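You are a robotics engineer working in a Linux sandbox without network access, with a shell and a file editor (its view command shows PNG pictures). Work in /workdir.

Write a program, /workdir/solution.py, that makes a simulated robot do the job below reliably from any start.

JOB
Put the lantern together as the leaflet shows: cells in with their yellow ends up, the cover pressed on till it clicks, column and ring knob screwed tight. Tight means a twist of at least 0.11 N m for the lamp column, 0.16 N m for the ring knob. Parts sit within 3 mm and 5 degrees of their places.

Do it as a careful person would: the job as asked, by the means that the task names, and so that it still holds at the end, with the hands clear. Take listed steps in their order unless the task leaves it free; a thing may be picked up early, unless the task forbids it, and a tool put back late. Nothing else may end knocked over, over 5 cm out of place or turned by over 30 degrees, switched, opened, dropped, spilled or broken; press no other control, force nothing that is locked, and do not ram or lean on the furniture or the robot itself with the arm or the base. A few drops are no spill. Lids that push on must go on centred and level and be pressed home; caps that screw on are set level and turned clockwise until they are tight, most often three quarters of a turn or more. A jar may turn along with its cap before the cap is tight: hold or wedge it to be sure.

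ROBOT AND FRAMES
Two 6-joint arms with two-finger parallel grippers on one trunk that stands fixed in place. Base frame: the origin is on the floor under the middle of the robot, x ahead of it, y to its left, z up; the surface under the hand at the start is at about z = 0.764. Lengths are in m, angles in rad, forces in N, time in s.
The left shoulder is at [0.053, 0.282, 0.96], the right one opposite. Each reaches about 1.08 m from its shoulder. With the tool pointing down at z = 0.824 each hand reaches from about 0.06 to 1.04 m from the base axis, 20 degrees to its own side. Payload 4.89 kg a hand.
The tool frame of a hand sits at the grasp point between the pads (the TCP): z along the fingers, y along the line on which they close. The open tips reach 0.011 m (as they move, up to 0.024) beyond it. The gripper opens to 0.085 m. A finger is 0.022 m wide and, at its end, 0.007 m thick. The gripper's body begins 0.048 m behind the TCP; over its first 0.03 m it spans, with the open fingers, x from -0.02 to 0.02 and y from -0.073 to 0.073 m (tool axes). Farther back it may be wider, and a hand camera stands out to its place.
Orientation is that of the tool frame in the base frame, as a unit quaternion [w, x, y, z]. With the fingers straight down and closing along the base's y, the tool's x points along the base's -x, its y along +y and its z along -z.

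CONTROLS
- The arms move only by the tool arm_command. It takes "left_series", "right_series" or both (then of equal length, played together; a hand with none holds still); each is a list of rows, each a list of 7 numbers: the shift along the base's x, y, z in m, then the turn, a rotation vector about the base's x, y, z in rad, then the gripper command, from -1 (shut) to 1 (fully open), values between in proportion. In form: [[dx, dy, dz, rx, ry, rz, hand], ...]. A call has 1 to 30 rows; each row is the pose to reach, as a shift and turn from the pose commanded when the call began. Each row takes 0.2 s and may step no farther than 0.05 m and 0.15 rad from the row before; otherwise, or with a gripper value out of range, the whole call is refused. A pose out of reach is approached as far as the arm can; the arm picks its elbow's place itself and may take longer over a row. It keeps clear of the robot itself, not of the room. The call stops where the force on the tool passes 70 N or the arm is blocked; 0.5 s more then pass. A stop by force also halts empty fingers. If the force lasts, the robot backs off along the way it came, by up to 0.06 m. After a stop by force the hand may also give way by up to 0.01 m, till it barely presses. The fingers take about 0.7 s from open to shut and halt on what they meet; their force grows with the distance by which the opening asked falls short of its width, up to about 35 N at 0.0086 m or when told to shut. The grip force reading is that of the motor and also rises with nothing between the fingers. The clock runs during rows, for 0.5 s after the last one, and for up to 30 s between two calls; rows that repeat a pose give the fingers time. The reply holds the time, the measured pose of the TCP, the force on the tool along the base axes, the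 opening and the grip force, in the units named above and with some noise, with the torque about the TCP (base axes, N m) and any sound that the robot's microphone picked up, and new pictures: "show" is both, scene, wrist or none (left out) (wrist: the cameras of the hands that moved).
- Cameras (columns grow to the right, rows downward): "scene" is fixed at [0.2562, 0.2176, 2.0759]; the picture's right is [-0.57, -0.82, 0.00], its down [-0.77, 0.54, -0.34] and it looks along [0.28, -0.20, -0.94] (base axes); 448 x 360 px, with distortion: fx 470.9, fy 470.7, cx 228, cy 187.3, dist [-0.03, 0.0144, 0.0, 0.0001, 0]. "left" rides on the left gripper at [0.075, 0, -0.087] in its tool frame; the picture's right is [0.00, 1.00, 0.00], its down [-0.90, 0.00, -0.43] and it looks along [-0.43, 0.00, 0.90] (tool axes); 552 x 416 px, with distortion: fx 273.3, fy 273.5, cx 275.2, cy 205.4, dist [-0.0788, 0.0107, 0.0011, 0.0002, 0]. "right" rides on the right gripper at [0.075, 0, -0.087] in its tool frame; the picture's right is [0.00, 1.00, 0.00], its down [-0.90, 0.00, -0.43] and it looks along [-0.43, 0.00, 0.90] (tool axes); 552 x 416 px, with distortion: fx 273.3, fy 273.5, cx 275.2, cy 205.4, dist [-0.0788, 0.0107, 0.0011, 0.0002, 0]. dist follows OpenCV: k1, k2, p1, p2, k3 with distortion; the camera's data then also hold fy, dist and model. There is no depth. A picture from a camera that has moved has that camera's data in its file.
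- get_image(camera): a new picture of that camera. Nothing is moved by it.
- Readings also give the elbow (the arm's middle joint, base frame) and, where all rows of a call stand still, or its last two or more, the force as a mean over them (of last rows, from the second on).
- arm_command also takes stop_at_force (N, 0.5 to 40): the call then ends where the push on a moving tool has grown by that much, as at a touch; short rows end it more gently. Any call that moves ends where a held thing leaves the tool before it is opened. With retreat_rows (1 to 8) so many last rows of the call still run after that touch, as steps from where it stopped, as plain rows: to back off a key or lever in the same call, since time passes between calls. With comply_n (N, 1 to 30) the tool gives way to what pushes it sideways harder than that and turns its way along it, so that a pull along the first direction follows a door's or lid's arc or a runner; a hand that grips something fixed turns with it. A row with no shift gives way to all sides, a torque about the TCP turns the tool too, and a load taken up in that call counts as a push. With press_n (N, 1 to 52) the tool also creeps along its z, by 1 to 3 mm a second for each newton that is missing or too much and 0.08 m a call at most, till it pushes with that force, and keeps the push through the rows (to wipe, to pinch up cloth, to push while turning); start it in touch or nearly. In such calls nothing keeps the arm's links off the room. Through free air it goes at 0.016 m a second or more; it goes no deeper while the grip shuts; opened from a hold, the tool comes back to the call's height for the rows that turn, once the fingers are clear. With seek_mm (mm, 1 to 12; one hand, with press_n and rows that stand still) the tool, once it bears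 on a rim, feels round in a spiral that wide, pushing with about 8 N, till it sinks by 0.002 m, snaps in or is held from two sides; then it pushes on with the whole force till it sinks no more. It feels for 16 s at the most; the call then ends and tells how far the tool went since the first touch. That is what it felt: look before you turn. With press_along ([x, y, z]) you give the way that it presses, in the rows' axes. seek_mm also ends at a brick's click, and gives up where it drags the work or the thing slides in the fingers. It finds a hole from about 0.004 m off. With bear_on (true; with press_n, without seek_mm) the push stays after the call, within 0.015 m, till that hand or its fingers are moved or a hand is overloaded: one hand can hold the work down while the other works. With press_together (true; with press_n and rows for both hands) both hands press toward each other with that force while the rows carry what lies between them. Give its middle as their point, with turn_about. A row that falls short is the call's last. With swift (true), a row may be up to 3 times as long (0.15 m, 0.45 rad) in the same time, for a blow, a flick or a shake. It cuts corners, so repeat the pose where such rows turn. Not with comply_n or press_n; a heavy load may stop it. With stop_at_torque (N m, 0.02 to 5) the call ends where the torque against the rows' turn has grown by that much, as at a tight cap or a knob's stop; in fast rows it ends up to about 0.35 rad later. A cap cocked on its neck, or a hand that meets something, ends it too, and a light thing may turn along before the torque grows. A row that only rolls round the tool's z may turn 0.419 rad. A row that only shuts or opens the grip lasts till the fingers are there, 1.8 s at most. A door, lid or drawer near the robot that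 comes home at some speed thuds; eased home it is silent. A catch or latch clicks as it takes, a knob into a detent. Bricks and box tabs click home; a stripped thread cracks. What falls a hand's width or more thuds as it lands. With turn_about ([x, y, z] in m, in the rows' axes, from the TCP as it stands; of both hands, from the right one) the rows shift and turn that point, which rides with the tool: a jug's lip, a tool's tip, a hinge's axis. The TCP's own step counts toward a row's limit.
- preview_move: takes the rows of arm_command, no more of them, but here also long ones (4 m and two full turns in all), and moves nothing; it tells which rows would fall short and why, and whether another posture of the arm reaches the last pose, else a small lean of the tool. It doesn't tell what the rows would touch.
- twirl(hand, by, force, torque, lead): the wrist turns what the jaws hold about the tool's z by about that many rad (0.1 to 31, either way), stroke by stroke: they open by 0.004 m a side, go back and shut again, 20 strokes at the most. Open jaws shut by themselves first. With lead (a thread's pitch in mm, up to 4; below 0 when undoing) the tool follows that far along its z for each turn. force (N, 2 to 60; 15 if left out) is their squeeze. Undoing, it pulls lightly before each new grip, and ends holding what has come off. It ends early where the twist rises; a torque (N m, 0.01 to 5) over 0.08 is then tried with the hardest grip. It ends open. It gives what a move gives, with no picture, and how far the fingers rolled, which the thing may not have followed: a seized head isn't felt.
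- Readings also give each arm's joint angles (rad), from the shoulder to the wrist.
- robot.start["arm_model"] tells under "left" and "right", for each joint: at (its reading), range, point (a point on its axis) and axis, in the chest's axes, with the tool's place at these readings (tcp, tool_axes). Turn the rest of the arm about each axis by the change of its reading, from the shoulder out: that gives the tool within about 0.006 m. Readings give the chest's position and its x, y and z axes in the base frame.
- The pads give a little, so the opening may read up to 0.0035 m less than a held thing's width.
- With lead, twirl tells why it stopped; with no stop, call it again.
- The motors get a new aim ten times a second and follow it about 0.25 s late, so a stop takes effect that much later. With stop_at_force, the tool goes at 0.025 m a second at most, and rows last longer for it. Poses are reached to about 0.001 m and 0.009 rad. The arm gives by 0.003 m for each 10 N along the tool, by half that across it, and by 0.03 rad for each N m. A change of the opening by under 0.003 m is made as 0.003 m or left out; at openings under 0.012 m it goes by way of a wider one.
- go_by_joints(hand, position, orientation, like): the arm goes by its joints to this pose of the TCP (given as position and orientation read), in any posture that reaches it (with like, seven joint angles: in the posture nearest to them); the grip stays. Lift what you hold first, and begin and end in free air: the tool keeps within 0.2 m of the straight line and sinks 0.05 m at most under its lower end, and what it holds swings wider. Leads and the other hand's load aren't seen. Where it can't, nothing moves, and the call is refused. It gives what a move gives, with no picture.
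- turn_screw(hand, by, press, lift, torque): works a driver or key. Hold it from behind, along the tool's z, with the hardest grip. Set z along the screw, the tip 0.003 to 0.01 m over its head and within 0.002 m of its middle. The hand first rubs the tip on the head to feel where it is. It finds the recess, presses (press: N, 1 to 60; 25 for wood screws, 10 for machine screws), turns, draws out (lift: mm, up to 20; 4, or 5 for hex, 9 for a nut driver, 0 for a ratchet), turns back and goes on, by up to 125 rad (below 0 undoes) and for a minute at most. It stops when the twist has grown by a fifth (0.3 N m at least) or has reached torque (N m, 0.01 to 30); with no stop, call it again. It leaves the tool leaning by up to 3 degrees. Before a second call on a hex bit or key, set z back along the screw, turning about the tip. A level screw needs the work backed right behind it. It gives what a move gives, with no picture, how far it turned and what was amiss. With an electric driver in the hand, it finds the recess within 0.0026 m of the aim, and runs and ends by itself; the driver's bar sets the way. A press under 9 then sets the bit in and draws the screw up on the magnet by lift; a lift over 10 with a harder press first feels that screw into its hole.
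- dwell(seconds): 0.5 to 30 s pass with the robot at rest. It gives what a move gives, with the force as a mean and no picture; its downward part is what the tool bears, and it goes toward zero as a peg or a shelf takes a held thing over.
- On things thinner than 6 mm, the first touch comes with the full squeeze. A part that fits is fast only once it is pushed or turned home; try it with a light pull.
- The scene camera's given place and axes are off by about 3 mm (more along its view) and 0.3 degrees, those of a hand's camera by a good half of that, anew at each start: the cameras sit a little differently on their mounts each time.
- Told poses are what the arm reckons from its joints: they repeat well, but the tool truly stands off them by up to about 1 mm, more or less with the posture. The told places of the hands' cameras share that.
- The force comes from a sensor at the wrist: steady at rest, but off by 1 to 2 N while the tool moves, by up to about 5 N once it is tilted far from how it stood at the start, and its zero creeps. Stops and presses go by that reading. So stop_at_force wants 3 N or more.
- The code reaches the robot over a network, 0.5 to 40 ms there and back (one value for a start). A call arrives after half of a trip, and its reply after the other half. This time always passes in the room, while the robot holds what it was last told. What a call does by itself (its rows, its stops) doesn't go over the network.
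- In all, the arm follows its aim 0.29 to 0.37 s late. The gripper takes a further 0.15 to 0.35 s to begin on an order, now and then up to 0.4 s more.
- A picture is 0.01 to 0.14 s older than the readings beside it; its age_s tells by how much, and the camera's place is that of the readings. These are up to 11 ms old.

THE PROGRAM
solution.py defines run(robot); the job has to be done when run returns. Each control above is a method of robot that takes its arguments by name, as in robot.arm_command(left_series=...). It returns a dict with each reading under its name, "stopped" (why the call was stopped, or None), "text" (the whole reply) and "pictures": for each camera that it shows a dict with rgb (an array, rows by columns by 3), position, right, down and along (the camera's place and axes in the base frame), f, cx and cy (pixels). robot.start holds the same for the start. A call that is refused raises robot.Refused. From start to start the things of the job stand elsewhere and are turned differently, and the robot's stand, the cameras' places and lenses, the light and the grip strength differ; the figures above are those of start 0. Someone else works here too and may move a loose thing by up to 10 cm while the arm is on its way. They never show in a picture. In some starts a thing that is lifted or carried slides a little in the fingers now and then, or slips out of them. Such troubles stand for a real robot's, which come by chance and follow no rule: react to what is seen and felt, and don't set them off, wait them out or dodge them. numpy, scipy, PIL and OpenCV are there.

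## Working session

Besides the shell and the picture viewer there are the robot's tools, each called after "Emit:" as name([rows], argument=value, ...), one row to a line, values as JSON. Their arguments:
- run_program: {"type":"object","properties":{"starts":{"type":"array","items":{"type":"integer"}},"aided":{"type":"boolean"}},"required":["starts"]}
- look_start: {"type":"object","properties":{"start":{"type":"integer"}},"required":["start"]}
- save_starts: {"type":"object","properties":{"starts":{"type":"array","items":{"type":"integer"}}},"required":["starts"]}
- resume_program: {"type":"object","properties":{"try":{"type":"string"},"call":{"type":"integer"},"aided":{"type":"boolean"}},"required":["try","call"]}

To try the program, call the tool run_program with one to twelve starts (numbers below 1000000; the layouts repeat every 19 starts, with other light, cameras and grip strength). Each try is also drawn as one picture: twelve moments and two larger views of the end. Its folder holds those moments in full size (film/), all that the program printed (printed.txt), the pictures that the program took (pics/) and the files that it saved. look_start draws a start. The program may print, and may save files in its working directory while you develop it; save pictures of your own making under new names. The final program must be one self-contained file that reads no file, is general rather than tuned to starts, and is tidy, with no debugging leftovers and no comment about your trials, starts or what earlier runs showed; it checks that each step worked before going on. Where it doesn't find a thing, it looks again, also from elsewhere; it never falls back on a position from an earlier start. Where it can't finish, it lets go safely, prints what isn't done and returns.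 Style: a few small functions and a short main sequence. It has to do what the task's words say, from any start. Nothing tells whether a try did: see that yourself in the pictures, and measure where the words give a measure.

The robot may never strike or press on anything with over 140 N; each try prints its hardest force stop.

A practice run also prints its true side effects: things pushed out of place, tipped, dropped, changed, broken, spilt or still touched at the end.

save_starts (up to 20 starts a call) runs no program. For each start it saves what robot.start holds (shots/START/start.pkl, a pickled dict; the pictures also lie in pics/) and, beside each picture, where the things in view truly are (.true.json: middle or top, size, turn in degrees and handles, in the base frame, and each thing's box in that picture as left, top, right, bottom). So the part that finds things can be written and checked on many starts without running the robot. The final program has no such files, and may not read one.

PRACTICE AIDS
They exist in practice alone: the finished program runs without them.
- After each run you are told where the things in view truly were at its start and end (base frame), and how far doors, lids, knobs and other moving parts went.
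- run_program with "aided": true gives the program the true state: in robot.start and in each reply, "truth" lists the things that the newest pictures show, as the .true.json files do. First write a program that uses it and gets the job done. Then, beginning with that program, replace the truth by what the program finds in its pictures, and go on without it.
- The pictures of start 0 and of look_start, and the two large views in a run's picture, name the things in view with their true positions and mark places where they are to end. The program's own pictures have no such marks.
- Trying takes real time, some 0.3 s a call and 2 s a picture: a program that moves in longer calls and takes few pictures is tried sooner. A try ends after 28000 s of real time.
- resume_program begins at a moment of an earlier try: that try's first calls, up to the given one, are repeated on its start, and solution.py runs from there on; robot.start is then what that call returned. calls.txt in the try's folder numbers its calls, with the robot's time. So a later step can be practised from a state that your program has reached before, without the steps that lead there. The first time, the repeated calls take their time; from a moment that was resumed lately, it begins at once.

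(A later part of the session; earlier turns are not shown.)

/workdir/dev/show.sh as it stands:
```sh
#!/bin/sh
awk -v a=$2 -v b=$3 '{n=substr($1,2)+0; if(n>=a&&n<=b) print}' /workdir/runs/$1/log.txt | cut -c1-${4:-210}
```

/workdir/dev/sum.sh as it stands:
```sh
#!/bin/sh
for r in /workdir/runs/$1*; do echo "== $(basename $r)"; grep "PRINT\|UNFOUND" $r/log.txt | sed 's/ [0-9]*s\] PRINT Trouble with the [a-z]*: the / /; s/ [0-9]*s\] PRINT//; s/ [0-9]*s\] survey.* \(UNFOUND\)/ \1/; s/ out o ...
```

Emit:
run_program(starts=[56,57,58,59,60,61,62,63,64,65,66,67], aided=true)

```text
start 56: the program ran to its end; ended at 972 s after 521 calls; force stops 0; side effects: none; picture: runs/034_start56/film.png
truly, at the start (base frame, m): rechargeable cell middle [0.741, 0.207, 0.804], turned -54.0 degrees; rechargeable cell middle [0.755, -0.005, 0.804], turned -129.0 degrees; rechargeable cell middle [0.669, 0.04, 0.804], turned 70.0 degrees; reflector cone middle [0.652, -0.272, 0.781], turned 40.0 degrees; lantern globe middle [0.946, -0.318, 0.819], turned -122.0 degrees; lantern hood middle [0.623, -0.155, 0.784], turned 160.0 degrees; battery cover middle [0.842, 0.167, 0.802], turned 104.0 degrees; lamp column middle [0.863, -0.22, 0.829], turned -90.0 degrees; ring knob middle [0.944, -0.171, 0.786], turned -15.0 degrees; lantern base middle [0.783, -0.08, 0.796], turned -90.0 degrees; lantern parts board middle [0.793, -0.08, 0.776], turned -90.0 degrees
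truly, at the end (base frame, m): reflector cone middle [0.776, -0.09, 0.87], turned -61.0 degrees; lantern globe middle [0.946, -0.318, 0.819], turned -122.0 degrees; lantern hood middle [0.622, -0.155, 0.784], turned 160.0 degrees; battery cover middle [0.776, -0.09, 0.843], turned 70.0 degrees; lamp column middle [0.776, -0.09, 0.918], turned -85.0 degrees; ring knob middle [0.942, -0.17, 0.786], turned -15.0 degrees
truly, parts that move: right tool box catch turns from 0 (shut) to 100 (open) degrees: 0 at the start, 0 to 0 on the way, 0 at the end
[521] Not on the lantern: cone, globe, hood, knob.
calls 521 clock 972 real 680 cpu 117

start 57: the program ran to its end; ended at 913 s after 468 calls; force stops 0; side effects: none; picture: runs/034_start57/film.png
truly, at the start (base frame, m): rechargeable cell middle [0.655, 0.222, 0.804], turned -17.0 degrees; rechargeable cell middle [0.492, -0.015, 0.773], turned 89.0 degrees; rechargeable cell middle [0.476, 0.144, 0.773], turned 89.0 degrees; reflector cone middle [0.601, -0.188, 0.781], turned 16.0 degrees; lantern globe middle [0.77, -0.302, 0.819], turned -84.0 degrees; lantern hood middle [0.586, -0.284, 0.785], turned -77.0 degrees; battery cover middle [0.782, 0.173, 0.802], turned -64.0 degrees; lamp column middle [0.763, -0.17, 0.829], turned -90.0 degrees; ring knob middle [0.818, -0.199, 0.786], turned -32.0 degrees; rubber mallet middle [0.71, -0.5, 0.793], turned 6.0 degrees; lantern base middle [0.683, -0.03, 0.796], turned -90.0 degrees; lantern parts board middle [0.693, -0.03, 0.776], turned -90.0 degrees; spray bottle trigger middle [1.017, -0.566, 0.989], turned to -0.0 degrees (shut 0.0, open 20.0)
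truly, at the end (base frame, m): reflector cone middle [0.684, -0.029, 0.87], turned 19.0 degrees; lantern globe middle [0.684, -0.029, 0.897], turned -72.0 degrees; lantern hood middle [0.684, -0.029, 0.951], turned -81.0 degrees; battery cover middle [0.684, -0.029, 0.843], turned -89.0 degrees; lamp column middle [0.684, -0.029, 0.919], turned -88.0 degrees; ring knob middle [0.684, -0.029, 0.986], turned -90.0 degrees; yellow t-shirt middle [0.412, -0.8, 0.786], its own corners (two of the hem, then the upper outer ends) [[0.361, -0.823, 0.767], [0.416, -0.794, 0.766], [0.444, -0.862, 0.765], [0.368, -0.685, 0.765]], the middle of its top edge [0.457, -0.765, 0.766], 22% lying open
truly, parts that move: spray bottle trigger turns from 0 (shut) to 20 (open) degrees: -0 at the start, -0 to -0 on the way, -0 at the end; right tool box catch turns from 0 (shut) to 100 (open) degrees: 0 at the start, 0 to 0 on the way, 0 at the end; left tool box catch turns from 0 (shut) to 100 (open) degrees: 0 at the start, 0 to 0 on the way, 0 at the end
[468] The lantern is together.
calls 468 clock 914 real 797 cpu 58

start 58: the program ran to its end; ended at 851 s after 431 calls; force stops 0; side effects: none; picture: runs/034_start58/film.png
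truly, at the start (base frame, m): rechargeable cell middle [0.791, 0.295, 0.804], turned -34.0 degrees; rechargeable cell middle [0.649, 0.115, 0.804], turned 75.0 degrees; rechargeable cell middle [0.772, 0.221, 0.804], turned 48.0 degrees; reflector cone middle [0.675, -0.08, 0.781], turned -90.0 degrees; lantern globe middle [0.857, -0.185, 0.819], turned -177.0 degrees; lantern hood middle [0.634, -0.205, 0.785], turned -110.0 degrees; battery cover middle [0.89, 0.21, 0.802], turned -109.0 degrees; lamp column middle [0.863, -0.12, 0.829], turned -90.0 degrees; ring knob middle [0.936, -0.132, 0.786], turned -3.0 degrees; yellow t-shirt middle [0.512, -0.75, 0.786], its own corners (two of the hem, then the upper outer ends) [[0.461, -0.773, 0.767], [0.516, -0.744, 0.766], [0.544, -0.812, 0.765], [0.468, -0.635, 0.765]], the middle of its top edge [0.557, -0.715, 0.766], 22% lying open; right tool box catch middle [0.788, -0.627, 0.896], turned to 0.0 degrees (shut 0.0, open 100.0)
truly, at the end (base frame, m): reflector cone middle [0.785, 0.021, 0.87], turned 51.0 degrees; lantern globe middle [0.785, 0.021, 0.897], turned -154.0 degrees; lantern hood middle [0.785, 0.021, 0.951], turned -98.0 degrees; battery cover middle [0.785, 0.021, 0.843], turned -131.0 degrees; lamp column middle [0.785, 0.021, 0.919], turned -150.0 degrees; ring knob middle [0.785, 0.021, 0.986], turned 59.0 degrees; yellow t-shirt middle [0.512, -0.75, 0.786], its own corners (two of the hem, then the upper outer ends) [[0.461, -0.773, 0.767], [0.516, -0.744, 0.766], [0.544, -0.812, 0.765], [0.468, -0.635, 0.765]], the middle of its top edge [0.557, -0.715, 0.766], 22% lying open
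truly, parts that move: right tool box catch turns from 0 (shut) to 100 (open) degrees: 0 at the start, 0 to 0 on the way, 0 at the end; tool box lid turns from 0 (shut) to 105 (open) degrees: -0 at the start, -0 to -0 on the way, -0 at the end; left tool box catch turns from 0 (shut) to 100 (open) degrees: 0 at the start, 0 to 0 on the way, 0 at the end
[431] The lantern is together.
calls 431 clock 851 real 701 cpu 53

start 59: the program ran to its end; ended at 951 s after 479 calls; force stops 0; side effects: none; picture: runs/034_start59/film.png
truly, at the start (base frame, m): rechargeable cell middle [0.901, 0.256, 0.804], turned 84.0 degrees; rechargeable cell middle [0.658, -0.078, 0.804], turned -49.0 degrees; rechargeable cell middle [0.668, 0.139, 0.804], turned -5.0 degrees; reflector cone middle [0.629, -0.299, 0.781], turned -104.0 degrees; lantern globe middle [0.862, -0.346, 0.817], turned -141.0 degrees; lantern hood middle [0.737, -0.341, 0.784], turned -101.0 degrees; battery cover middle [0.91, -0.059, 0.802], turned -170.0 degrees; lamp column middle [0.863, -0.17, 0.829], turned -90.0 degrees; ring knob middle [0.905, 0.087, 0.786], turned -142.0 degrees
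truly, at the end (base frame, m): reflector cone middle [0.783, -0.03, 0.87], turned -104.0 degrees; lantern globe middle [0.784, -0.031, 0.897], turned -116.0 degrees; lantern hood middle [0.784, -0.031, 0.951], turned -70.0 degrees; battery cover middle [0.784, -0.031, 0.843], turned -177.0 degrees; lamp column middle [0.784, -0.031, 0.919], turned -86.0 degrees; ring knob middle [0.784, -0.031, 0.986], turned 95.0 degrees
truly, parts that move: right tool box catch turns from 0 (shut) to 100 (open) degrees: 0 at the start, 0 to 0 on the way, 0 at the end
[479] The lantern is together.
calls 479 clock 951 real 772 cpu 74

start 60: the program ran to its end; ended at 821 s after 422 calls; force stops 0; side effects: none; picture: runs/034_start60/film.png
truly, at the start (base frame, m): rechargeable cell middle [0.755, 0.366, 0.773], turned -180.0 degrees; rechargeable cell middle [0.624, 0.133, 0.804], turned -45.0 degrees; rechargeable cell middle [0.626, 0.094, 0.804], turned -14.0 degrees; reflector cone middle [0.73, -0.079, 0.781], turned 85.0 degrees; lantern globe middle [0.61, -0.154, 0.819], turned 28.0 degrees; lantern hood middle [0.654, -0.282, 0.785], turned -28.0 degrees; battery cover middle [0.803, 0.22, 0.802], turned -90.0 degrees; lamp column middle [0.813, -0.12, 0.829], turned -90.0 degrees; ring knob middle [0.881, 0.242, 0.786], turned 2.0 degrees; lantern base middle [0.733, 0.02, 0.796], turned -90.0 degrees; lantern parts board middle [0.743, 0.02, 0.776], turned -90.0 degrees
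truly, at the end (base frame, m): reflector cone middle [0.734, 0.021, 0.87], turned -103.0 degrees; lantern globe middle [0.734, 0.022, 0.897], turned 40.0 degrees; lantern hood middle [0.735, 0.022, 0.951], turned -5.0 degrees; battery cover middle [0.734, 0.021, 0.843], turned -105.0 degrees; lamp column middle [0.734, 0.021, 0.919], turned -75.0 degrees; ring knob middle [0.734, 0.021, 0.986], turned -129.0 degrees; yellow t-shirt middle [0.462, -0.75, 0.786], its own corners (two of the hem, then the upper outer ends) [[0.411, -0.773, 0.767], [0.466, -0.744, 0.766], [0.494, -0.812, 0.765], [0.418, -0.635, 0.765]], the middle of its top edge [0.507, -0.715, 0.766], 22% lying open; right tool box catch middle [0.738, -0.627, 0.896], turned to 0.0 degrees (shut 0.0, open 100.0)
truly, parts that move: right tool box catch turns from 0 (shut) to 100 (open) degrees: 0 at the start, 0 to 0 on the way, 0 at the end; tool box lid turns from 0 (shut) to 105 (open) degrees: -0 at the start, -0 to -0 on the way, -0 at the end; left tool box catch turns from 0 (shut) to 100 (open) degrees: 0 at the start, 0 to 0 on the way, 0 at the end
[422] The lantern is together.
calls 422 clock 821 real 705 cpu 53

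start 61: the program ran to its end; ended at 1011 s after 589 calls; force stops 0; side effects: none; picture: runs/034_start61/film.png
truly, at the start (base frame, m): rechargeable cell middle [0.643, -0.108, 0.804], turned -17.0 degrees; rechargeable cell middle [0.613, -0.063, 0.804], turned 81.0 degrees; rechargeable cell middle [0.607, 0.027, 0.804], turned -74.0 degrees; reflector cone middle [0.722, -0.156, 0.781], turned 13.0 degrees; lantern globe middle [0.781, -0.268, 0.819], turned 46.0 degrees; lantern hood middle [0.593, -0.27, 0.785], turned -109.0 degrees; battery cover middle [0.842, 0.199, 0.802], turned -158.0 degrees; lamp column middle [0.813, -0.17, 0.829], turned -90.0 degrees; ring knob middle [0.858, -0.112, 0.786], turned 73.0 degrees; lantern base middle [0.733, -0.03, 0.796], turned -90.0 degrees; lantern parts board middle [0.743, -0.03, 0.776], turned -90.0 degrees; blue cloth middle [0.9, 0.445, 0.776], its own corners [[0.855, 0.493, 0.767], [0.851, 0.484, 0.773], [0.835, 0.474, 0.773], [0.853, 0.492, 0.785]], 29% lying open; rubber mallet middle [0.76, -0.5, 0.793], turned 6.0 degrees
truly, at the end (base frame, m): reflector cone middle [0.733, -0.03, 0.87], turned 1.0 degrees; lantern globe middle [0.734, -0.03, 0.897], turned 59.0 degrees; lantern hood middle [0.705, 0.059, 0.808], turned -93.0 degrees; battery cover middle [0.734, -0.029, 0.843], turned -178.0 degrees; lamp column middle [0.734, -0.029, 0.918], turned -86.0 degrees; ring knob middle [0.857, -0.115, 0.786], turned 73.0 degrees; right tool box catch middle [0.738, -0.677, 0.896], turned to 0.0 degrees (shut 0.0, open 100.0)
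truly, parts that move: right tool box catch turns from 0 (shut) to 100 (open) degrees: 0 at the start, 0 to 0 on the way, 0 at the end; left tool box catch turns from 0 (shut) to 100 (open) degrees: 0 at the start, 0 to 0 on the way, 0 at the end; spray bottle trigger turns from 0 (shut) to 20 (open) degrees: -0 at the start, -0 to -0 on the way, -0 at the end; tool box lid turns from 0 (shut) to 105 (open) degrees: -0 at the start, -0 to -0 on the way, -0 at the end
[589] Not on the lantern: hood, knob.
calls 589 clock 1011 real 695 cpu 93

start 62: the program ran to its end; ended at 843 s after 461 calls; force stops 0; side effects: none; picture: runs/034_start62/film.png
truly, at the start (base frame, m): rechargeable cell middle [0.72, 0.368, 0.804], turned -77.0 degrees; rechargeable cell middle [0.558, 0.054, 0.804], turned 32.0 degrees; rechargeable cell middle [0.52, 0.02, 0.804], turned -162.0 degrees; reflector cone middle [0.521, -0.046, 0.781], turned -12.0 degrees; lantern globe middle [0.68, -0.134, 0.819], turned 76.0 degrees; lantern hood middle [0.498, -0.195, 0.785], turned -91.0 degrees; battery cover middle [0.739, 0.215, 0.802], turned 142.0 degrees; lamp column middle [0.713, -0.07, 0.829], turned -90.0 degrees; ring knob middle [0.795, 0.085, 0.786], turned 178.0 degrees; lantern base middle [0.633, 0.07, 0.796], turned -90.0 degrees; lantern parts board middle [0.643, 0.07, 0.776], turned -90.0 degrees; rubber mallet middle [0.66, -0.4, 0.793], turned 6.0 degrees
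truly, at the end (base frame, m): reflector cone middle [0.636, 0.067, 0.943], turned -38.0 degrees; lantern globe middle [0.68, -0.134, 0.819], turned 76.0 degrees; lantern hood middle [0.498, -0.195, 0.785], turned -91.0 degrees; battery cover middle [0.634, 0.069, 0.843], turned 128.0 degrees; lamp column middle [0.634, 0.069, 0.918], turned -104.0 degrees; ring knob middle [0.792, 0.086, 0.786], turned 178.0 degrees; right tool box catch middle [0.638, -0.577, 0.896], turned to 0.0 degrees (shut 0.0, open 100.0); yellow t-shirt middle [0.362, -0.7, 0.786], its own corners (two of the hem, then the upper outer ends) [[0.311, -0.723, 0.767], [0.366, -0.694, 0.766], [0.394, -0.762, 0.765], [0.318, -0.585, 0.765]], the middle of its top edge [0.407, -0.665, 0.766], 22% lying open; tool box lid middle [0.75, -0.687, 0.93], turned to -0.0 degrees (shut 0.0, open 105.0)
truly, parts that move: right tool box catch turns from 0 (shut) to 100 (open) degrees: 0 at the start, 0 to 0 on the way, 0 at the end; tool box lid turns from 0 (shut) to 105 (open) degrees: -0 at the start, -0 to -0 on the way, -0 at the end; spray bottle trigger turns from 0 (shut) to 20 (open) degrees: -0 at the start, -0 to -0 on the way, -0 at the end; left tool box catch turns from 0 (shut) to 100 (open) degrees: 0 at the start, 0 to 0 on the way, 0 at the end
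[461] Not on the lantern: cone, globe, hood, knob.
calls 461 clock 843 real 605 cpu 101

start 63: the program ran to its end; ended at 741 s after 364 calls; force stops 0; side effects: none; picture: runs/034_start63/film.png
truly, at the start (base frame, m): rechargeable cell middle [0.801, 0.249, 0.804], turned -39.0 degrees; rechargeable cell middle [0.622, -0.004, 0.804], turned -54.0 degrees; rechargeable cell middle [0.58, 0.141, 0.804], turned 5.0 degrees; reflector cone middle [0.705, -0.133, 0.781], turned -51.0 degrees; lantern globe middle [0.855, -0.313, 0.819], turned -24.0 degrees; lantern hood middle [0.718, -0.29, 0.785], turned 103.0 degrees; battery cover middle [0.781, 0.144, 0.802], turned -97.0 degrees; lamp column middle [0.813, -0.17, 0.829], turned -90.0 degrees; ring knob middle [0.873, 0.144, 0.786], turned -157.0 degrees; lantern base middle [0.733, -0.03, 0.796], turned -90.0 degrees; lantern parts board middle [0.743, -0.03, 0.776], turned -90.0 degrees
truly, at the end (base frame, m): reflector cone middle [0.735, -0.028, 0.87], turned -66.0 degrees; lantern globe middle [0.735, -0.028, 0.897], turned -3.0 degrees; lantern hood middle [0.735, -0.028, 0.951], turned 111.0 degrees; battery cover middle [0.735, -0.029, 0.843], turned -116.0 degrees; lamp column middle [0.735, -0.029, 0.919], turned -94.0 degrees; ring knob middle [0.735, -0.029, 0.986], turned 53.0 degrees
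truly, parts that move: right tool box catch turns from 0 (shut) to 100 (open) degrees: 0 at the start, 0 to 0 on the way, 0 at the end; spray bottle trigger turns from 0 (shut) to 20 (open) degrees: -0 at the start, -0 to -0 on the way, -0 at the end; left tool box catch turns from 0 (shut) to 100 (open) degrees: 0 at the start, 0 to 0 on the way, 0 at the end
[364] The lantern is together.
calls 364 clock 741 real 662 cpu 58

start 64: the program ran to its end; ended at 687 s after 339 calls; force stops 0; side effects: none; picture: runs/034_start64/film.png
truly, at the start (base frame, m): rechargeable cell middle [0.796, 0.364, 0.773], turned 0.0 degrees; rechargeable cell middle [0.681, 0.163, 0.804], turned 51.0 degrees; rechargeable cell middle [0.647, 0.201, 0.804], turned 20.0 degrees; reflector cone middle [0.691, -0.099, 0.781], turned -70.0 degrees; lantern globe middle [0.849, -0.198, 0.819], turned -56.0 degrees; lantern hood middle [0.701, -0.203, 0.785], turned -36.0 degrees; battery cover middle [0.894, 0.269, 0.802], turned -46.0 degrees; lamp column middle [0.863, -0.12, 0.829], turned -90.0 degrees; ring knob middle [0.851, 0.161, 0.786], turned 30.0 degrees; lantern base middle [0.783, 0.02, 0.796], turned -90.0 degrees; lantern parts board middle [0.793, 0.02, 0.776], turned -90.0 degrees
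truly, at the end (base frame, m): reflector cone middle [0.786, 0.019, 0.87], turned -83.0 degrees; lantern globe middle [0.786, 0.019, 0.897], turned -34.0 degrees; lantern hood middle [0.786, 0.019, 0.951], turned -20.0 degrees; battery cover middle [0.785, 0.019, 0.843], turned -66.0 degrees; lamp column middle [0.785, 0.019, 0.919], turned -121.0 degrees; ring knob middle [0.785, 0.019, 0.986], turned -123.0 degrees; yellow t-shirt middle [0.512, -0.75, 0.786], its own corners (two of the hem, then the upper outer ends) [[0.461, -0.773, 0.767], [0.516, -0.744, 0.766], [0.544, -0.812, 0.765], [0.468, -0.635, 0.765]], the middle of its top edge [0.557, -0.715, 0.766], 22% lying open
truly, parts that move: right tool box catch turns from 0 (shut) to 100 (open) degrees: 0 at the start, 0 to 0 on the way, 0 at the end; left tool box catch turns from 0 (shut) to 100 (open) degrees: 0 at the start, 0 to 0 on the way, 0 at the end; tool box lid turns from 0 (shut) to 105 (open) degrees: -0 at the start, -0 to -0 on the way, -0 at the end
[339] The lantern is together.
calls 339 clock 687 real 606 cpu 41

start 65: the program ran to its end; ended at 821 s after 410 calls; force stops 0; side effects: none; picture: runs/034_start65/film.png
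truly, at the start (base frame, m): rechargeable cell middle [0.605, 0.371, 0.773], turned 0.0 degrees; rechargeable cell middle [0.483, -0.02, 0.804], turned -155.0 degrees; rechargeable cell middle [0.527, 0.21, 0.804], turned -13.0 degrees; reflector cone middle [0.573, -0.075, 0.781], turned 139.0 degrees; lantern globe middle [0.796, -0.22, 0.819], turned -123.0 degrees; lantern hood middle [0.485, -0.232, 0.785], turned 33.0 degrees; battery cover middle [0.674, 0.135, 0.802], turned 81.0 degrees; lamp column middle [0.713, -0.12, 0.829], turned -90.0 degrees; ring knob middle [0.786, 0.234, 0.786], turned -151.0 degrees; lantern base middle [0.633, 0.02, 0.796], turned -90.0 degrees; lantern parts board middle [0.643, 0.02, 0.776], turned -90.0 degrees; blue cloth middle [0.8, 0.495, 0.776], its own corners [[0.755, 0.543, 0.767], [0.751, 0.534, 0.773], [0.735, 0.524, 0.773], [0.753, 0.542, 0.785]], 29% lying open; rubber mallet middle [0.66, -0.45, 0.793], turned 6.0 degrees
truly, at the end (base frame, m): reflector cone middle [0.633, 0.019, 0.87], turned 113.0 degrees; lantern globe middle [0.633, 0.019, 0.897], turned -96.0 degrees; lantern hood middle [0.633, 0.02, 0.951], turned 57.0 degrees; battery cover middle [0.633, 0.019, 0.843], turned 60.0 degrees; ring knob middle [0.633, 0.019, 0.986], turned 64.0 degrees; yellow t-shirt middle [0.362, -0.75, 0.786], its own corners (two of the hem, then the upper outer ends) [[0.311, -0.773, 0.767], [0.366, -0.744, 0.766], [0.394, -0.812, 0.765], [0.318, -0.635, 0.765]], the middle of its top edge [0.407, -0.715, 0.766], 22% lying open
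truly, parts that move: right tool box catch turns from 0 (shut) to 100 (open) degrees: 0 at the start, 0 to 0 on the way, 0 at the end; tool box lid turns from 0 (shut) to 105 (open) degrees: -0 at the start, -0 to -0 on the way, -0 at the end; spray bottle trigger turns from 0 (shut) to 20 (open) degrees: -0 at the start, -0 to -0 on the way, -0 at the end; left tool box catch turns from 0 (shut) to 100 (open) degrees: 0 at the start, 0 to 0 on the way, 0 at the end
[410] The lantern is together.
calls 410 clock 821 real 676 cpu 51

start 66: the program ran to its end; ended at 814 s after 432 calls; force stops 0; side effects: none; picture: runs/034_start66/film.png
truly, at the start (base frame, m): rechargeable cell middle [0.723, 0.369, 0.804], turned -45.0 degrees; rechargeable cell middle [0.763, 0.195, 0.804], turned 24.0 degrees; rechargeable cell middle [0.634, 0.229, 0.804], turned 143.0 degrees; reflector cone middle [0.665, -0.019, 0.781], turned -50.0 degrees; lantern globe middle [0.922, -0.179, 0.819], turned 69.0 degrees; lantern hood middle [0.774, -0.106, 0.785], turned -29.0 degrees; battery cover middle [0.829, 0.308, 0.802], turned 14.0 degrees; lamp column middle [0.863, -0.07, 0.829], turned -90.0 degrees; ring knob middle [0.91, -0.009, 0.786], turned 134.0 degrees; lantern base middle [0.783, 0.07, 0.796], turned -90.0 degrees
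truly, at the end (base frame, m): reflector cone middle [0.761, 0.013, 0.87], turned -6.0 degrees; lantern globe middle [0.887, -0.125, 0.819], turned 69.0 degrees; lantern hood middle [0.774, -0.106, 0.785], turned -29.0 degrees; battery cover middle [0.761, 0.013, 0.843], turned 17.0 degrees; lamp column middle [0.761, 0.013, 0.918], turned -55.0 degrees; ring knob middle [0.908, -0.007, 0.786], turned 134.0 degrees; yellow t-shirt middle [0.512, -0.7, 0.786], its own corners (two of the hem, then the upper outer ends) [[0.461, -0.723, 0.767], [0.516, -0.694, 0.766], [0.544, -0.762, 0.765], [0.468, -0.585, 0.765]], the middle of its top edge [0.557, -0.665, 0.766], 22% lying open; right tool box catch middle [0.788, -0.577, 0.896], turned to 0.0 degrees (shut 0.0, open 100.0)
truly, parts that move: right tool box catch turns from 0 (shut) to 100 (open) degrees: 0 at the start, 0 to 0 on the way, 0 at the end; left tool box catch turns from 0 (shut) to 100 (open) degrees: 0 at the start, 0 to 0 on the way, 0 at the end; tool box lid turns from 0 (shut) to 105 (open) degrees: -0 at the start, -0 to -0 on the way, -0 at the end
[432] Not on the lantern: globe, hood, knob.
calls 432 clock 814 real 602 cpu 94

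start 67: the program ran to its end; ended at 762 s after 368 calls; force stops 0; side effects: none; picture: runs/034_start67/film.png
truly, at the start (base frame, m): rechargeable cell middle [0.776, 0.26, 0.804], turned -57.0 degrees; rechargeable cell middle [0.65, 0.066, 0.804], turned -141.0 degrees; rechargeable cell middle [0.676, 0.168, 0.804], turned -140.0 degrees; reflector cone middle [0.892, -0.298, 0.781], turned -82.0 degrees; lantern globe middle [0.614, -0.233, 0.817], turned -90.0 degrees; lantern hood middle [0.762, -0.157, 0.785], turned 1.0 degrees; battery cover middle [0.904, 0.069, 0.802], turned 174.0 degrees; lamp column middle [0.863, -0.17, 0.829], turned -90.0 degrees; ring knob middle [0.922, -0.055, 0.786], turned -54.0 degrees; lantern base middle [0.783, -0.03, 0.796], turned -90.0 degrees; lantern parts board middle [0.793, -0.03, 0.776], turned -90.0 degrees; blue cloth middle [0.95, 0.445, 0.776], its own corners [[0.905, 0.493, 0.767], [0.901, 0.484, 0.773], [0.885, 0.474, 0.773], [0.903, 0.492, 0.785]], 29% lying open
truly, at the end (base frame, m): reflector cone middle [0.782, -0.03, 0.87], turned -83.0 degrees; lantern globe middle [0.782, -0.03, 0.897], turned -76.0 degrees; lantern hood middle [0.781, -0.029, 0.951], turned 3.0 degrees; battery cover middle [0.782, -0.03, 0.843], turned 146.0 degrees; lamp column middle [0.782, -0.03, 0.919], turned -90.0 degrees; ring knob middle [0.782, -0.03, 0.986], turned 88.0 degrees
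truly, parts that move: right tool box catch turns from 0 (shut) to 100 (open) degrees: 0 at the start, 0 to 0 on the way, 0 at the end
[368] The lantern is together.
calls 368 clock 762 real 694 cpu 39
```

```bash
cd /workdir && dev/sum.sh 034 700 | grep -v "^$"
```

```text
== 034_start56
[57 cell slipped. [171 column slipped. [239 cone slipped. [276 UNFOUND cone [0.787, -0.08, 0.943] tilt 24 [279 cone is no longer where it was. [315 UNFOUND cone [0.787, -0.08, 0.943] tilt 24 [319 cone is no longer where it was. [354 UNFOUND cone [0.787, -0.08, 0.943] tilt 24 [358 cone is no longer where it was. [394 UNFOUND cone [0.787, -0.08, 0.943] tilt 24 [398 cone is no longer where it was. [434 UNFOUND cone [0.787, -0.08, 0.943] tilt 24 [438 cone is no longer where it was. [473 UNFOUND cone [0.787, -0.08, 0.943] tilt 24 [477 cone is no longer where it was. [512 UNFOUND cone [0.787, -0.08, 0.943] tilt 24 [518 cone is no longer where it was. [521 Not on the lantern: cone, globe, hood, kno
== 034_start57
[49 cell slipped. [243 cone is no longer where it was. [311 hood slipped. [468 The lantern is together. 
== 034_start58
[172 cone slipped. [207 cone slipped. [267 globe slipped. [309 hood slipped. [431 The lantern is together. 
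== 034_start59
[72 cell slipped. [150 cover slipped. [199 column slipped. [297 hood slipped. [337 hood slipped. [380 knob slipped. [479 The lantern is together. 
== 034_start60
[196 cone slipped. [234 cone slipped. [261 cone is no longer where it was. [422 The lantern is together. 
== 034_start61
[75 cell slipped. [208 cone slipped. [258 globe slipped. [305 hood slipped. [342 UNFOUND hood [0.705, 0.059, 0.808] tilt 33 [345 hood is no longer where it was. [381 UNFOUND hood [0.705, 0.059, 0.808] tilt 33 [386 hood is no longer where it was. [423 UNFOUND hood [0.705, 0.059, 0.808] tilt 33 [428 hood is no longer where it was. [465 UNFOUND hood [0.705, 0.059, 0.808] tilt 33 [468 hood is no longer where it was. [504 UNFOUND hood [0.705, 0.059, 0.808] tilt 33 [510 hood is no longer where it was. [545 UNFOUND hood [0.705, 0.059, 0.808] tilt 33 [545 Trouble with the hood: no hood is found that can be taken. [581 UNFOUND hood [0.705, 0.059, 0.808] tilt 33 [586 hood is no longer where it was. [5
== 034_start62
[179 cone slipped. [216 UNFOUND cone [0.636, 0.067, 0.943] tilt 23 [220 cone is no longer where it was. [256 UNFOUND cone [0.636, 0.067, 0.943] tilt 23 [260 cone is no longer where it was. [295 UNFOUND cone [0.636, 0.067, 0.943] tilt 23 [298 cone is no longer where it was. [334 UNFOUND cone [0.636, 0.067, 0.943] tilt 23 [338 cone is no longer where it was. [373 UNFOUND cone [0.636, 0.067, 0.943] tilt 23 [376 cone is no longer where it was. [412 UNFOUND cone [0.636, 0.067, 0.943] tilt 23 [417 cone is no longer where it was. [454 UNFOUND cone [0.636, 0.067, 0.943] tilt 23 [459 cone is no longer where it was. [461 Not on the lantern: cone, globe, hood, knob. 
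== 034_start63
[197 globe slipped. [269 knob slipped. [364 The lantern is together. 
== 034_start64
[339 The lantern is together. 
== 034_start65
[139 cover slipped. [230 cone slipped. [303 hood slipped. [410 The lantern is together. 
== 034_start66
[157 column slipped. [239 globe is no longer where it was. [258 UNFOUND globe [0.887, -0.125, 0.819] tilt 0 [266 fingers did not close on the globe. [285 UNFOUND globe [0.887, -0.125, 0.819] tilt 0 [293 fingers did not close on the globe. [313 UNFOUND globe [0.887, -0.125, 0.819] tilt 0 [321 fingers did not close on the globe. [340 UNFOUND globe [0.887, -0.125, 0.819] tilt 0 [348 fingers did not close on the globe. [367 UNFOUND globe [0.887, -0.125, 0.819] tilt 0 [375 fingers did not close on the globe. [394 UNFOUND globe [0.887, -0.125, 0.819] tilt 0 [402 fingers did not close on the globe. [421 UNFOUND globe [0.887, -0.125, 0.819] tilt 0 [429 fingers did not close on the globe. [432 Not on
== 034_start67
[204 globe slipped. [368 The lantern is together. 
```

```bash
cd /workdir && dev/show.sh 034_start66 140 300 220 | grep -v "refit \(hood\|knob\)" | head -70
```

```text
[140 219s]   lantern 0.59 last 0.60 [781.0, 71.6, 772.2] err [-0.0, 0.6, 0.2] tilt 0.0/0
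[140 219s] plan column ('right', 1.64, 'direct', 'hand', [-0.0, 0.0, 82.3], [24.0, 20.0])
[145 230s]   refit column 0.61 moved [0.3, 0.0, 0.1] err [-0.9, 0.1, 0.1] tilt 0.1/0
[147 231s]   refit column 0.65 moved [0.2, 0.3, 0.1] err [-0.7, 0.3, 0.1] tilt 0.1/0
[148 235s]     arm_command r {'stop_at_force': 6} p [862.5, -70.2, 854.5] F [-0.3, -0.1, 0.2] gap 0.0445  []
[151 239s]   beside [-0.0, -98.0, -91.0]
[154 242s]   gauge 0.54 [0.3, 0.3, 82.5] ax [-0.004, -0.0, -1.0] err [-0.4, 0.0, 0.4] tilt 0.1/0
[154 242s]   lantern 0.40 last 0.40 [780.2, 73.1, 772.2] err [-0.8, 2.1, 0.2] tilt 0.0/0
[154 242s]   goal [780.3, 72.8, 943.7]
[157 246s]     arm_command r {'stop_at_force': 5} p [780.5, 72.0, 947.6] F [0.2, -1.9, 2.3] gap 0.0237 STOP ['INDUCED: left the tool']
[157 246s] PRINT Trouble with the column: the column slipped out of the fingers.
[177 275s]   lantern 0.44 last 0.39 [780.3, 72.8, 772.2] err [-0.7, 1.8, 0.2] tilt 0.0/0
[177 275s]   lantern 0.49 last 0.44 [780.3, 72.8, 772.2] err [-0.7, 1.8, 0.2] tilt 0.0/0
[177 275s]   refit column 0.54 moved [-0.4, -1.2, 0.3] err [-1.1, 0.6, -3.5] tilt 0.2/0
[177 275s]   refit cone 0.49 moved [-0.2, -1.5, 0.2] err [-1.1, 0.4, 0.2] tilt 0.0/0
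[177 275s]   refit globe 0.40 moved [-0.6, -1.3, -0.1] err [-1.0, 0.2, 0.4] tilt 0.0/0
[177 275s] survey hood 0.60 column 0.54 knob 0.52~ cone 0.49 globe 0.40 
[177 275s] plan column ('left', 0.4, 'direct', 'hand', [0.0, 0.0, 82.3], [24.0, 20.0])
[181 289s]   refit column 0.74 moved [1.8, 0.4, 0.4] err [0.8, 0.9, -3.1] tilt 0.8/0
[183 290s]   refit column 0.62 moved [-0.0, -0.3, 0.5] err [0.7, 0.6, -2.5] tilt 0.9/0
[184 293s]     arm_command l {'stop_at_force': 6} p [782.6, 71.8, 944.9] F [-0.2, -0.8, 0.8] gap 0.0445  []
[186 296s]     arm_command l {'stop_at_force': 5} p [782.0, 71.0, 944.6] F [0.2, -0.5, 1.5] gap 0.024 STOP []
[190 304s]     arm_command r {'stop_at_force': 4} p [770.8, 67.3, 866.8] F [-3.6, -2.5, -0.2] gap 0.064 STOP []
[191 306s]     arm_command r {'press_n': 15, 'press_along': [0, 0, -1], 'bear_on': True} p [770.5, 67.2, 866.4] F [-3.6, -2.4, 15.9] gap 0.0643  []
[194 351s]     twirl l {'hand': 'left', 'by': 12, 'force': 15, 'torque': 0.2, 'lead': 1.25} p [781.4, 73.1, 945.9] F [0.5, -0.5, 0.9] gap 0.0355  ['fingers rolled: 12.008', 'strokes: 5']
[195 404s]     twirl l {'hand': 'left', 'by': 12, 'force': 15, 'torque': 0.2, 'lead': 1.25} p [780.1, 71.8, 946.1] F [0.8, -0.6, 0.5] gap 0.0355 STOP ['fingers rolled: 6.65', 'strokes: 6', 'stopped: the twist at the wris
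[212 426s]   lantern 0.58 last 0.64 [780.5, 73.1, 772.2] err [-0.5, 1.1, 0.2] tilt 0.0/0
[212 426s] plan cone ('left', 2.28, 'direct', 'hand', [9.9, 0.0, 25.7], [44.5, 20.0])
[218 438s]   refit cone 0.69 moved [0.1, 0.8, 0.1] err [-1.0, 1.2, 0.1] tilt 0.0/0
[220 439s]   refit cone 0.65 moved [0.3, -0.5, 0.1] err [-0.7, 0.8, 0.2] tilt 0.0/0
[221 440s]     arm_command l {'stop_at_force': 6} p [656.7, -13.4, 798.6] F [0.3, -0.4, 5.1] gap 0.0643  []
[224 446s]   beside [-93.0, -54.0, -192.0]
[228 450s]   gauge 0.61 [9.4, 0.5, 25.4] ax [-0.652, 0.002, -0.759] err [-1.1, -0.2, 0.5] tilt 0.4/0
[228 450s]   lantern 0.58 last 0.56 [780.0, 73.0, 772.2] err [-1.0, 1.0, 0.2] tilt 0.0/0
[228 450s]   goal [770.6, 72.5, 886.6]
[230 457s]     arm_command l {'stop_at_force': 5} p [770.6, 72.0, 887.6] F [0.4, -0.4, 5.2] gap 0.0445 STOP []
[233 460s]   lantern 0.48 last 0.40 [780.9, 73.1, 772.2] err [-0.1, 1.1, 0.2] tilt 0.0/0
[233 460s] plan globe ('right', 1.13, 'direct', 'hand', [21.9, 0.0, 86.4], [56.0, 20.0])
[237 471s]   refit globe 0.45 moved [0.2, 0.3, 0.1] err [-0.8, 0.5, 0.6] tilt 0.1/0
[239 474s]   refit globe 0.23 moved [-3.2, 11.1, -0.2] err [31.0, -42.4, 0.5] tilt 0.1/0
[239 474s] PRINT Trouble with the globe: the globe is no longer where it was.
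[258 502s]   lantern 0.48 last 0.39 [780.9, 73.1, 772.2] err [-0.1, 1.1, 0.2] tilt 0.0/0
[258 502s]   lantern 0.48 last 0.39 [780.9, 73.1, 772.2] err [-0.1, 1.1, 0.2] tilt 0.0/0
[258 502s]   refit globe 0.23 moved [9.0, -5.1, -0.2] err [43.3, -58.5, 0.4] tilt 0.0/0
[258 502s]   refit globe 0.32 moved [-14.0, -11.0, 0.1] err [-120.1, 187.1, 77.8] tilt 0.7/0
[258 502s] survey hood 0.65 knob 0.54~ globe 0.32  UNFOUND globe [0.887, -0.125, 0.819] tilt 0
[258 502s] plan globe ('left', 1.01, 'direct', 'hand', [-0.0, 0.0, 87.0], [56.0, 20.0])
[262 513s]   refit globe 0.34 moved [-9.6, 5.6, 0.1] err [-129.7, 192.7, 77.9] tilt 2.2/0
[264 514s]   refit globe 0.29 moved [1.1, -0.2, 0.2] err [-128.7, 192.4, 78.1] tilt 2.2/0
[265 516s]     arm_command l {'stop_at_force': 6} p [760.2, 67.4, 936.7] F [-0.2, -1.3, 0.1] gap 0.0762  []
[266 518s] PRINT Trouble with the globe: the fingers did not close on the globe.
[285 544s]   lantern 0.43 last 0.41 [782.3, 62.2, 772.3] err [-0.7, 1.2, 0.3] tilt 0.0/0
[285 544s]   lantern 0.43 last 0.41 [782.3, 62.2, 772.3] err [-0.7, 1.2, 0.3] tilt 0.0/0
[285 544s]   refit globe 0.27 moved [13.9, 10.4, 0.3] err [-114.8, 202.9, 78.4] tilt 1.8/0
[285 544s]   refit globe 0.29 moved [-13.5, -12.8, 0.3] err [-118.2, 174.4, 78.0] tilt 1.3/0
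[285 544s] survey hood 0.65 knob 0.56~ globe 0.29  UNFOUND globe [0.887, -0.125, 0.819] tilt 0
[285 544s] plan globe ('left', 1.01, 'direct', 'hand', [-0.0, 0.0, 87.0], [56.0, 20.0])
[289 557s]   refit globe 0.35 moved [-5.7, 4.5, 0.2] err [-123.9, 178.9, 78.2] tilt 1.6/0
[291 558s]   refit globe 0.34 moved [1.1, -0.1, 0.2] err [-122.8, 178.8, 78.4] tilt 2.8/0
[292 560s]     arm_command l {'stop_at_force': 6} p [766.0, 54.6, 936.7] F [0.0, -0.5, 0.9] gap 0.0765  []
[293 563s] PRINT Trouble with the globe: the fingers did not close on the globe.
```

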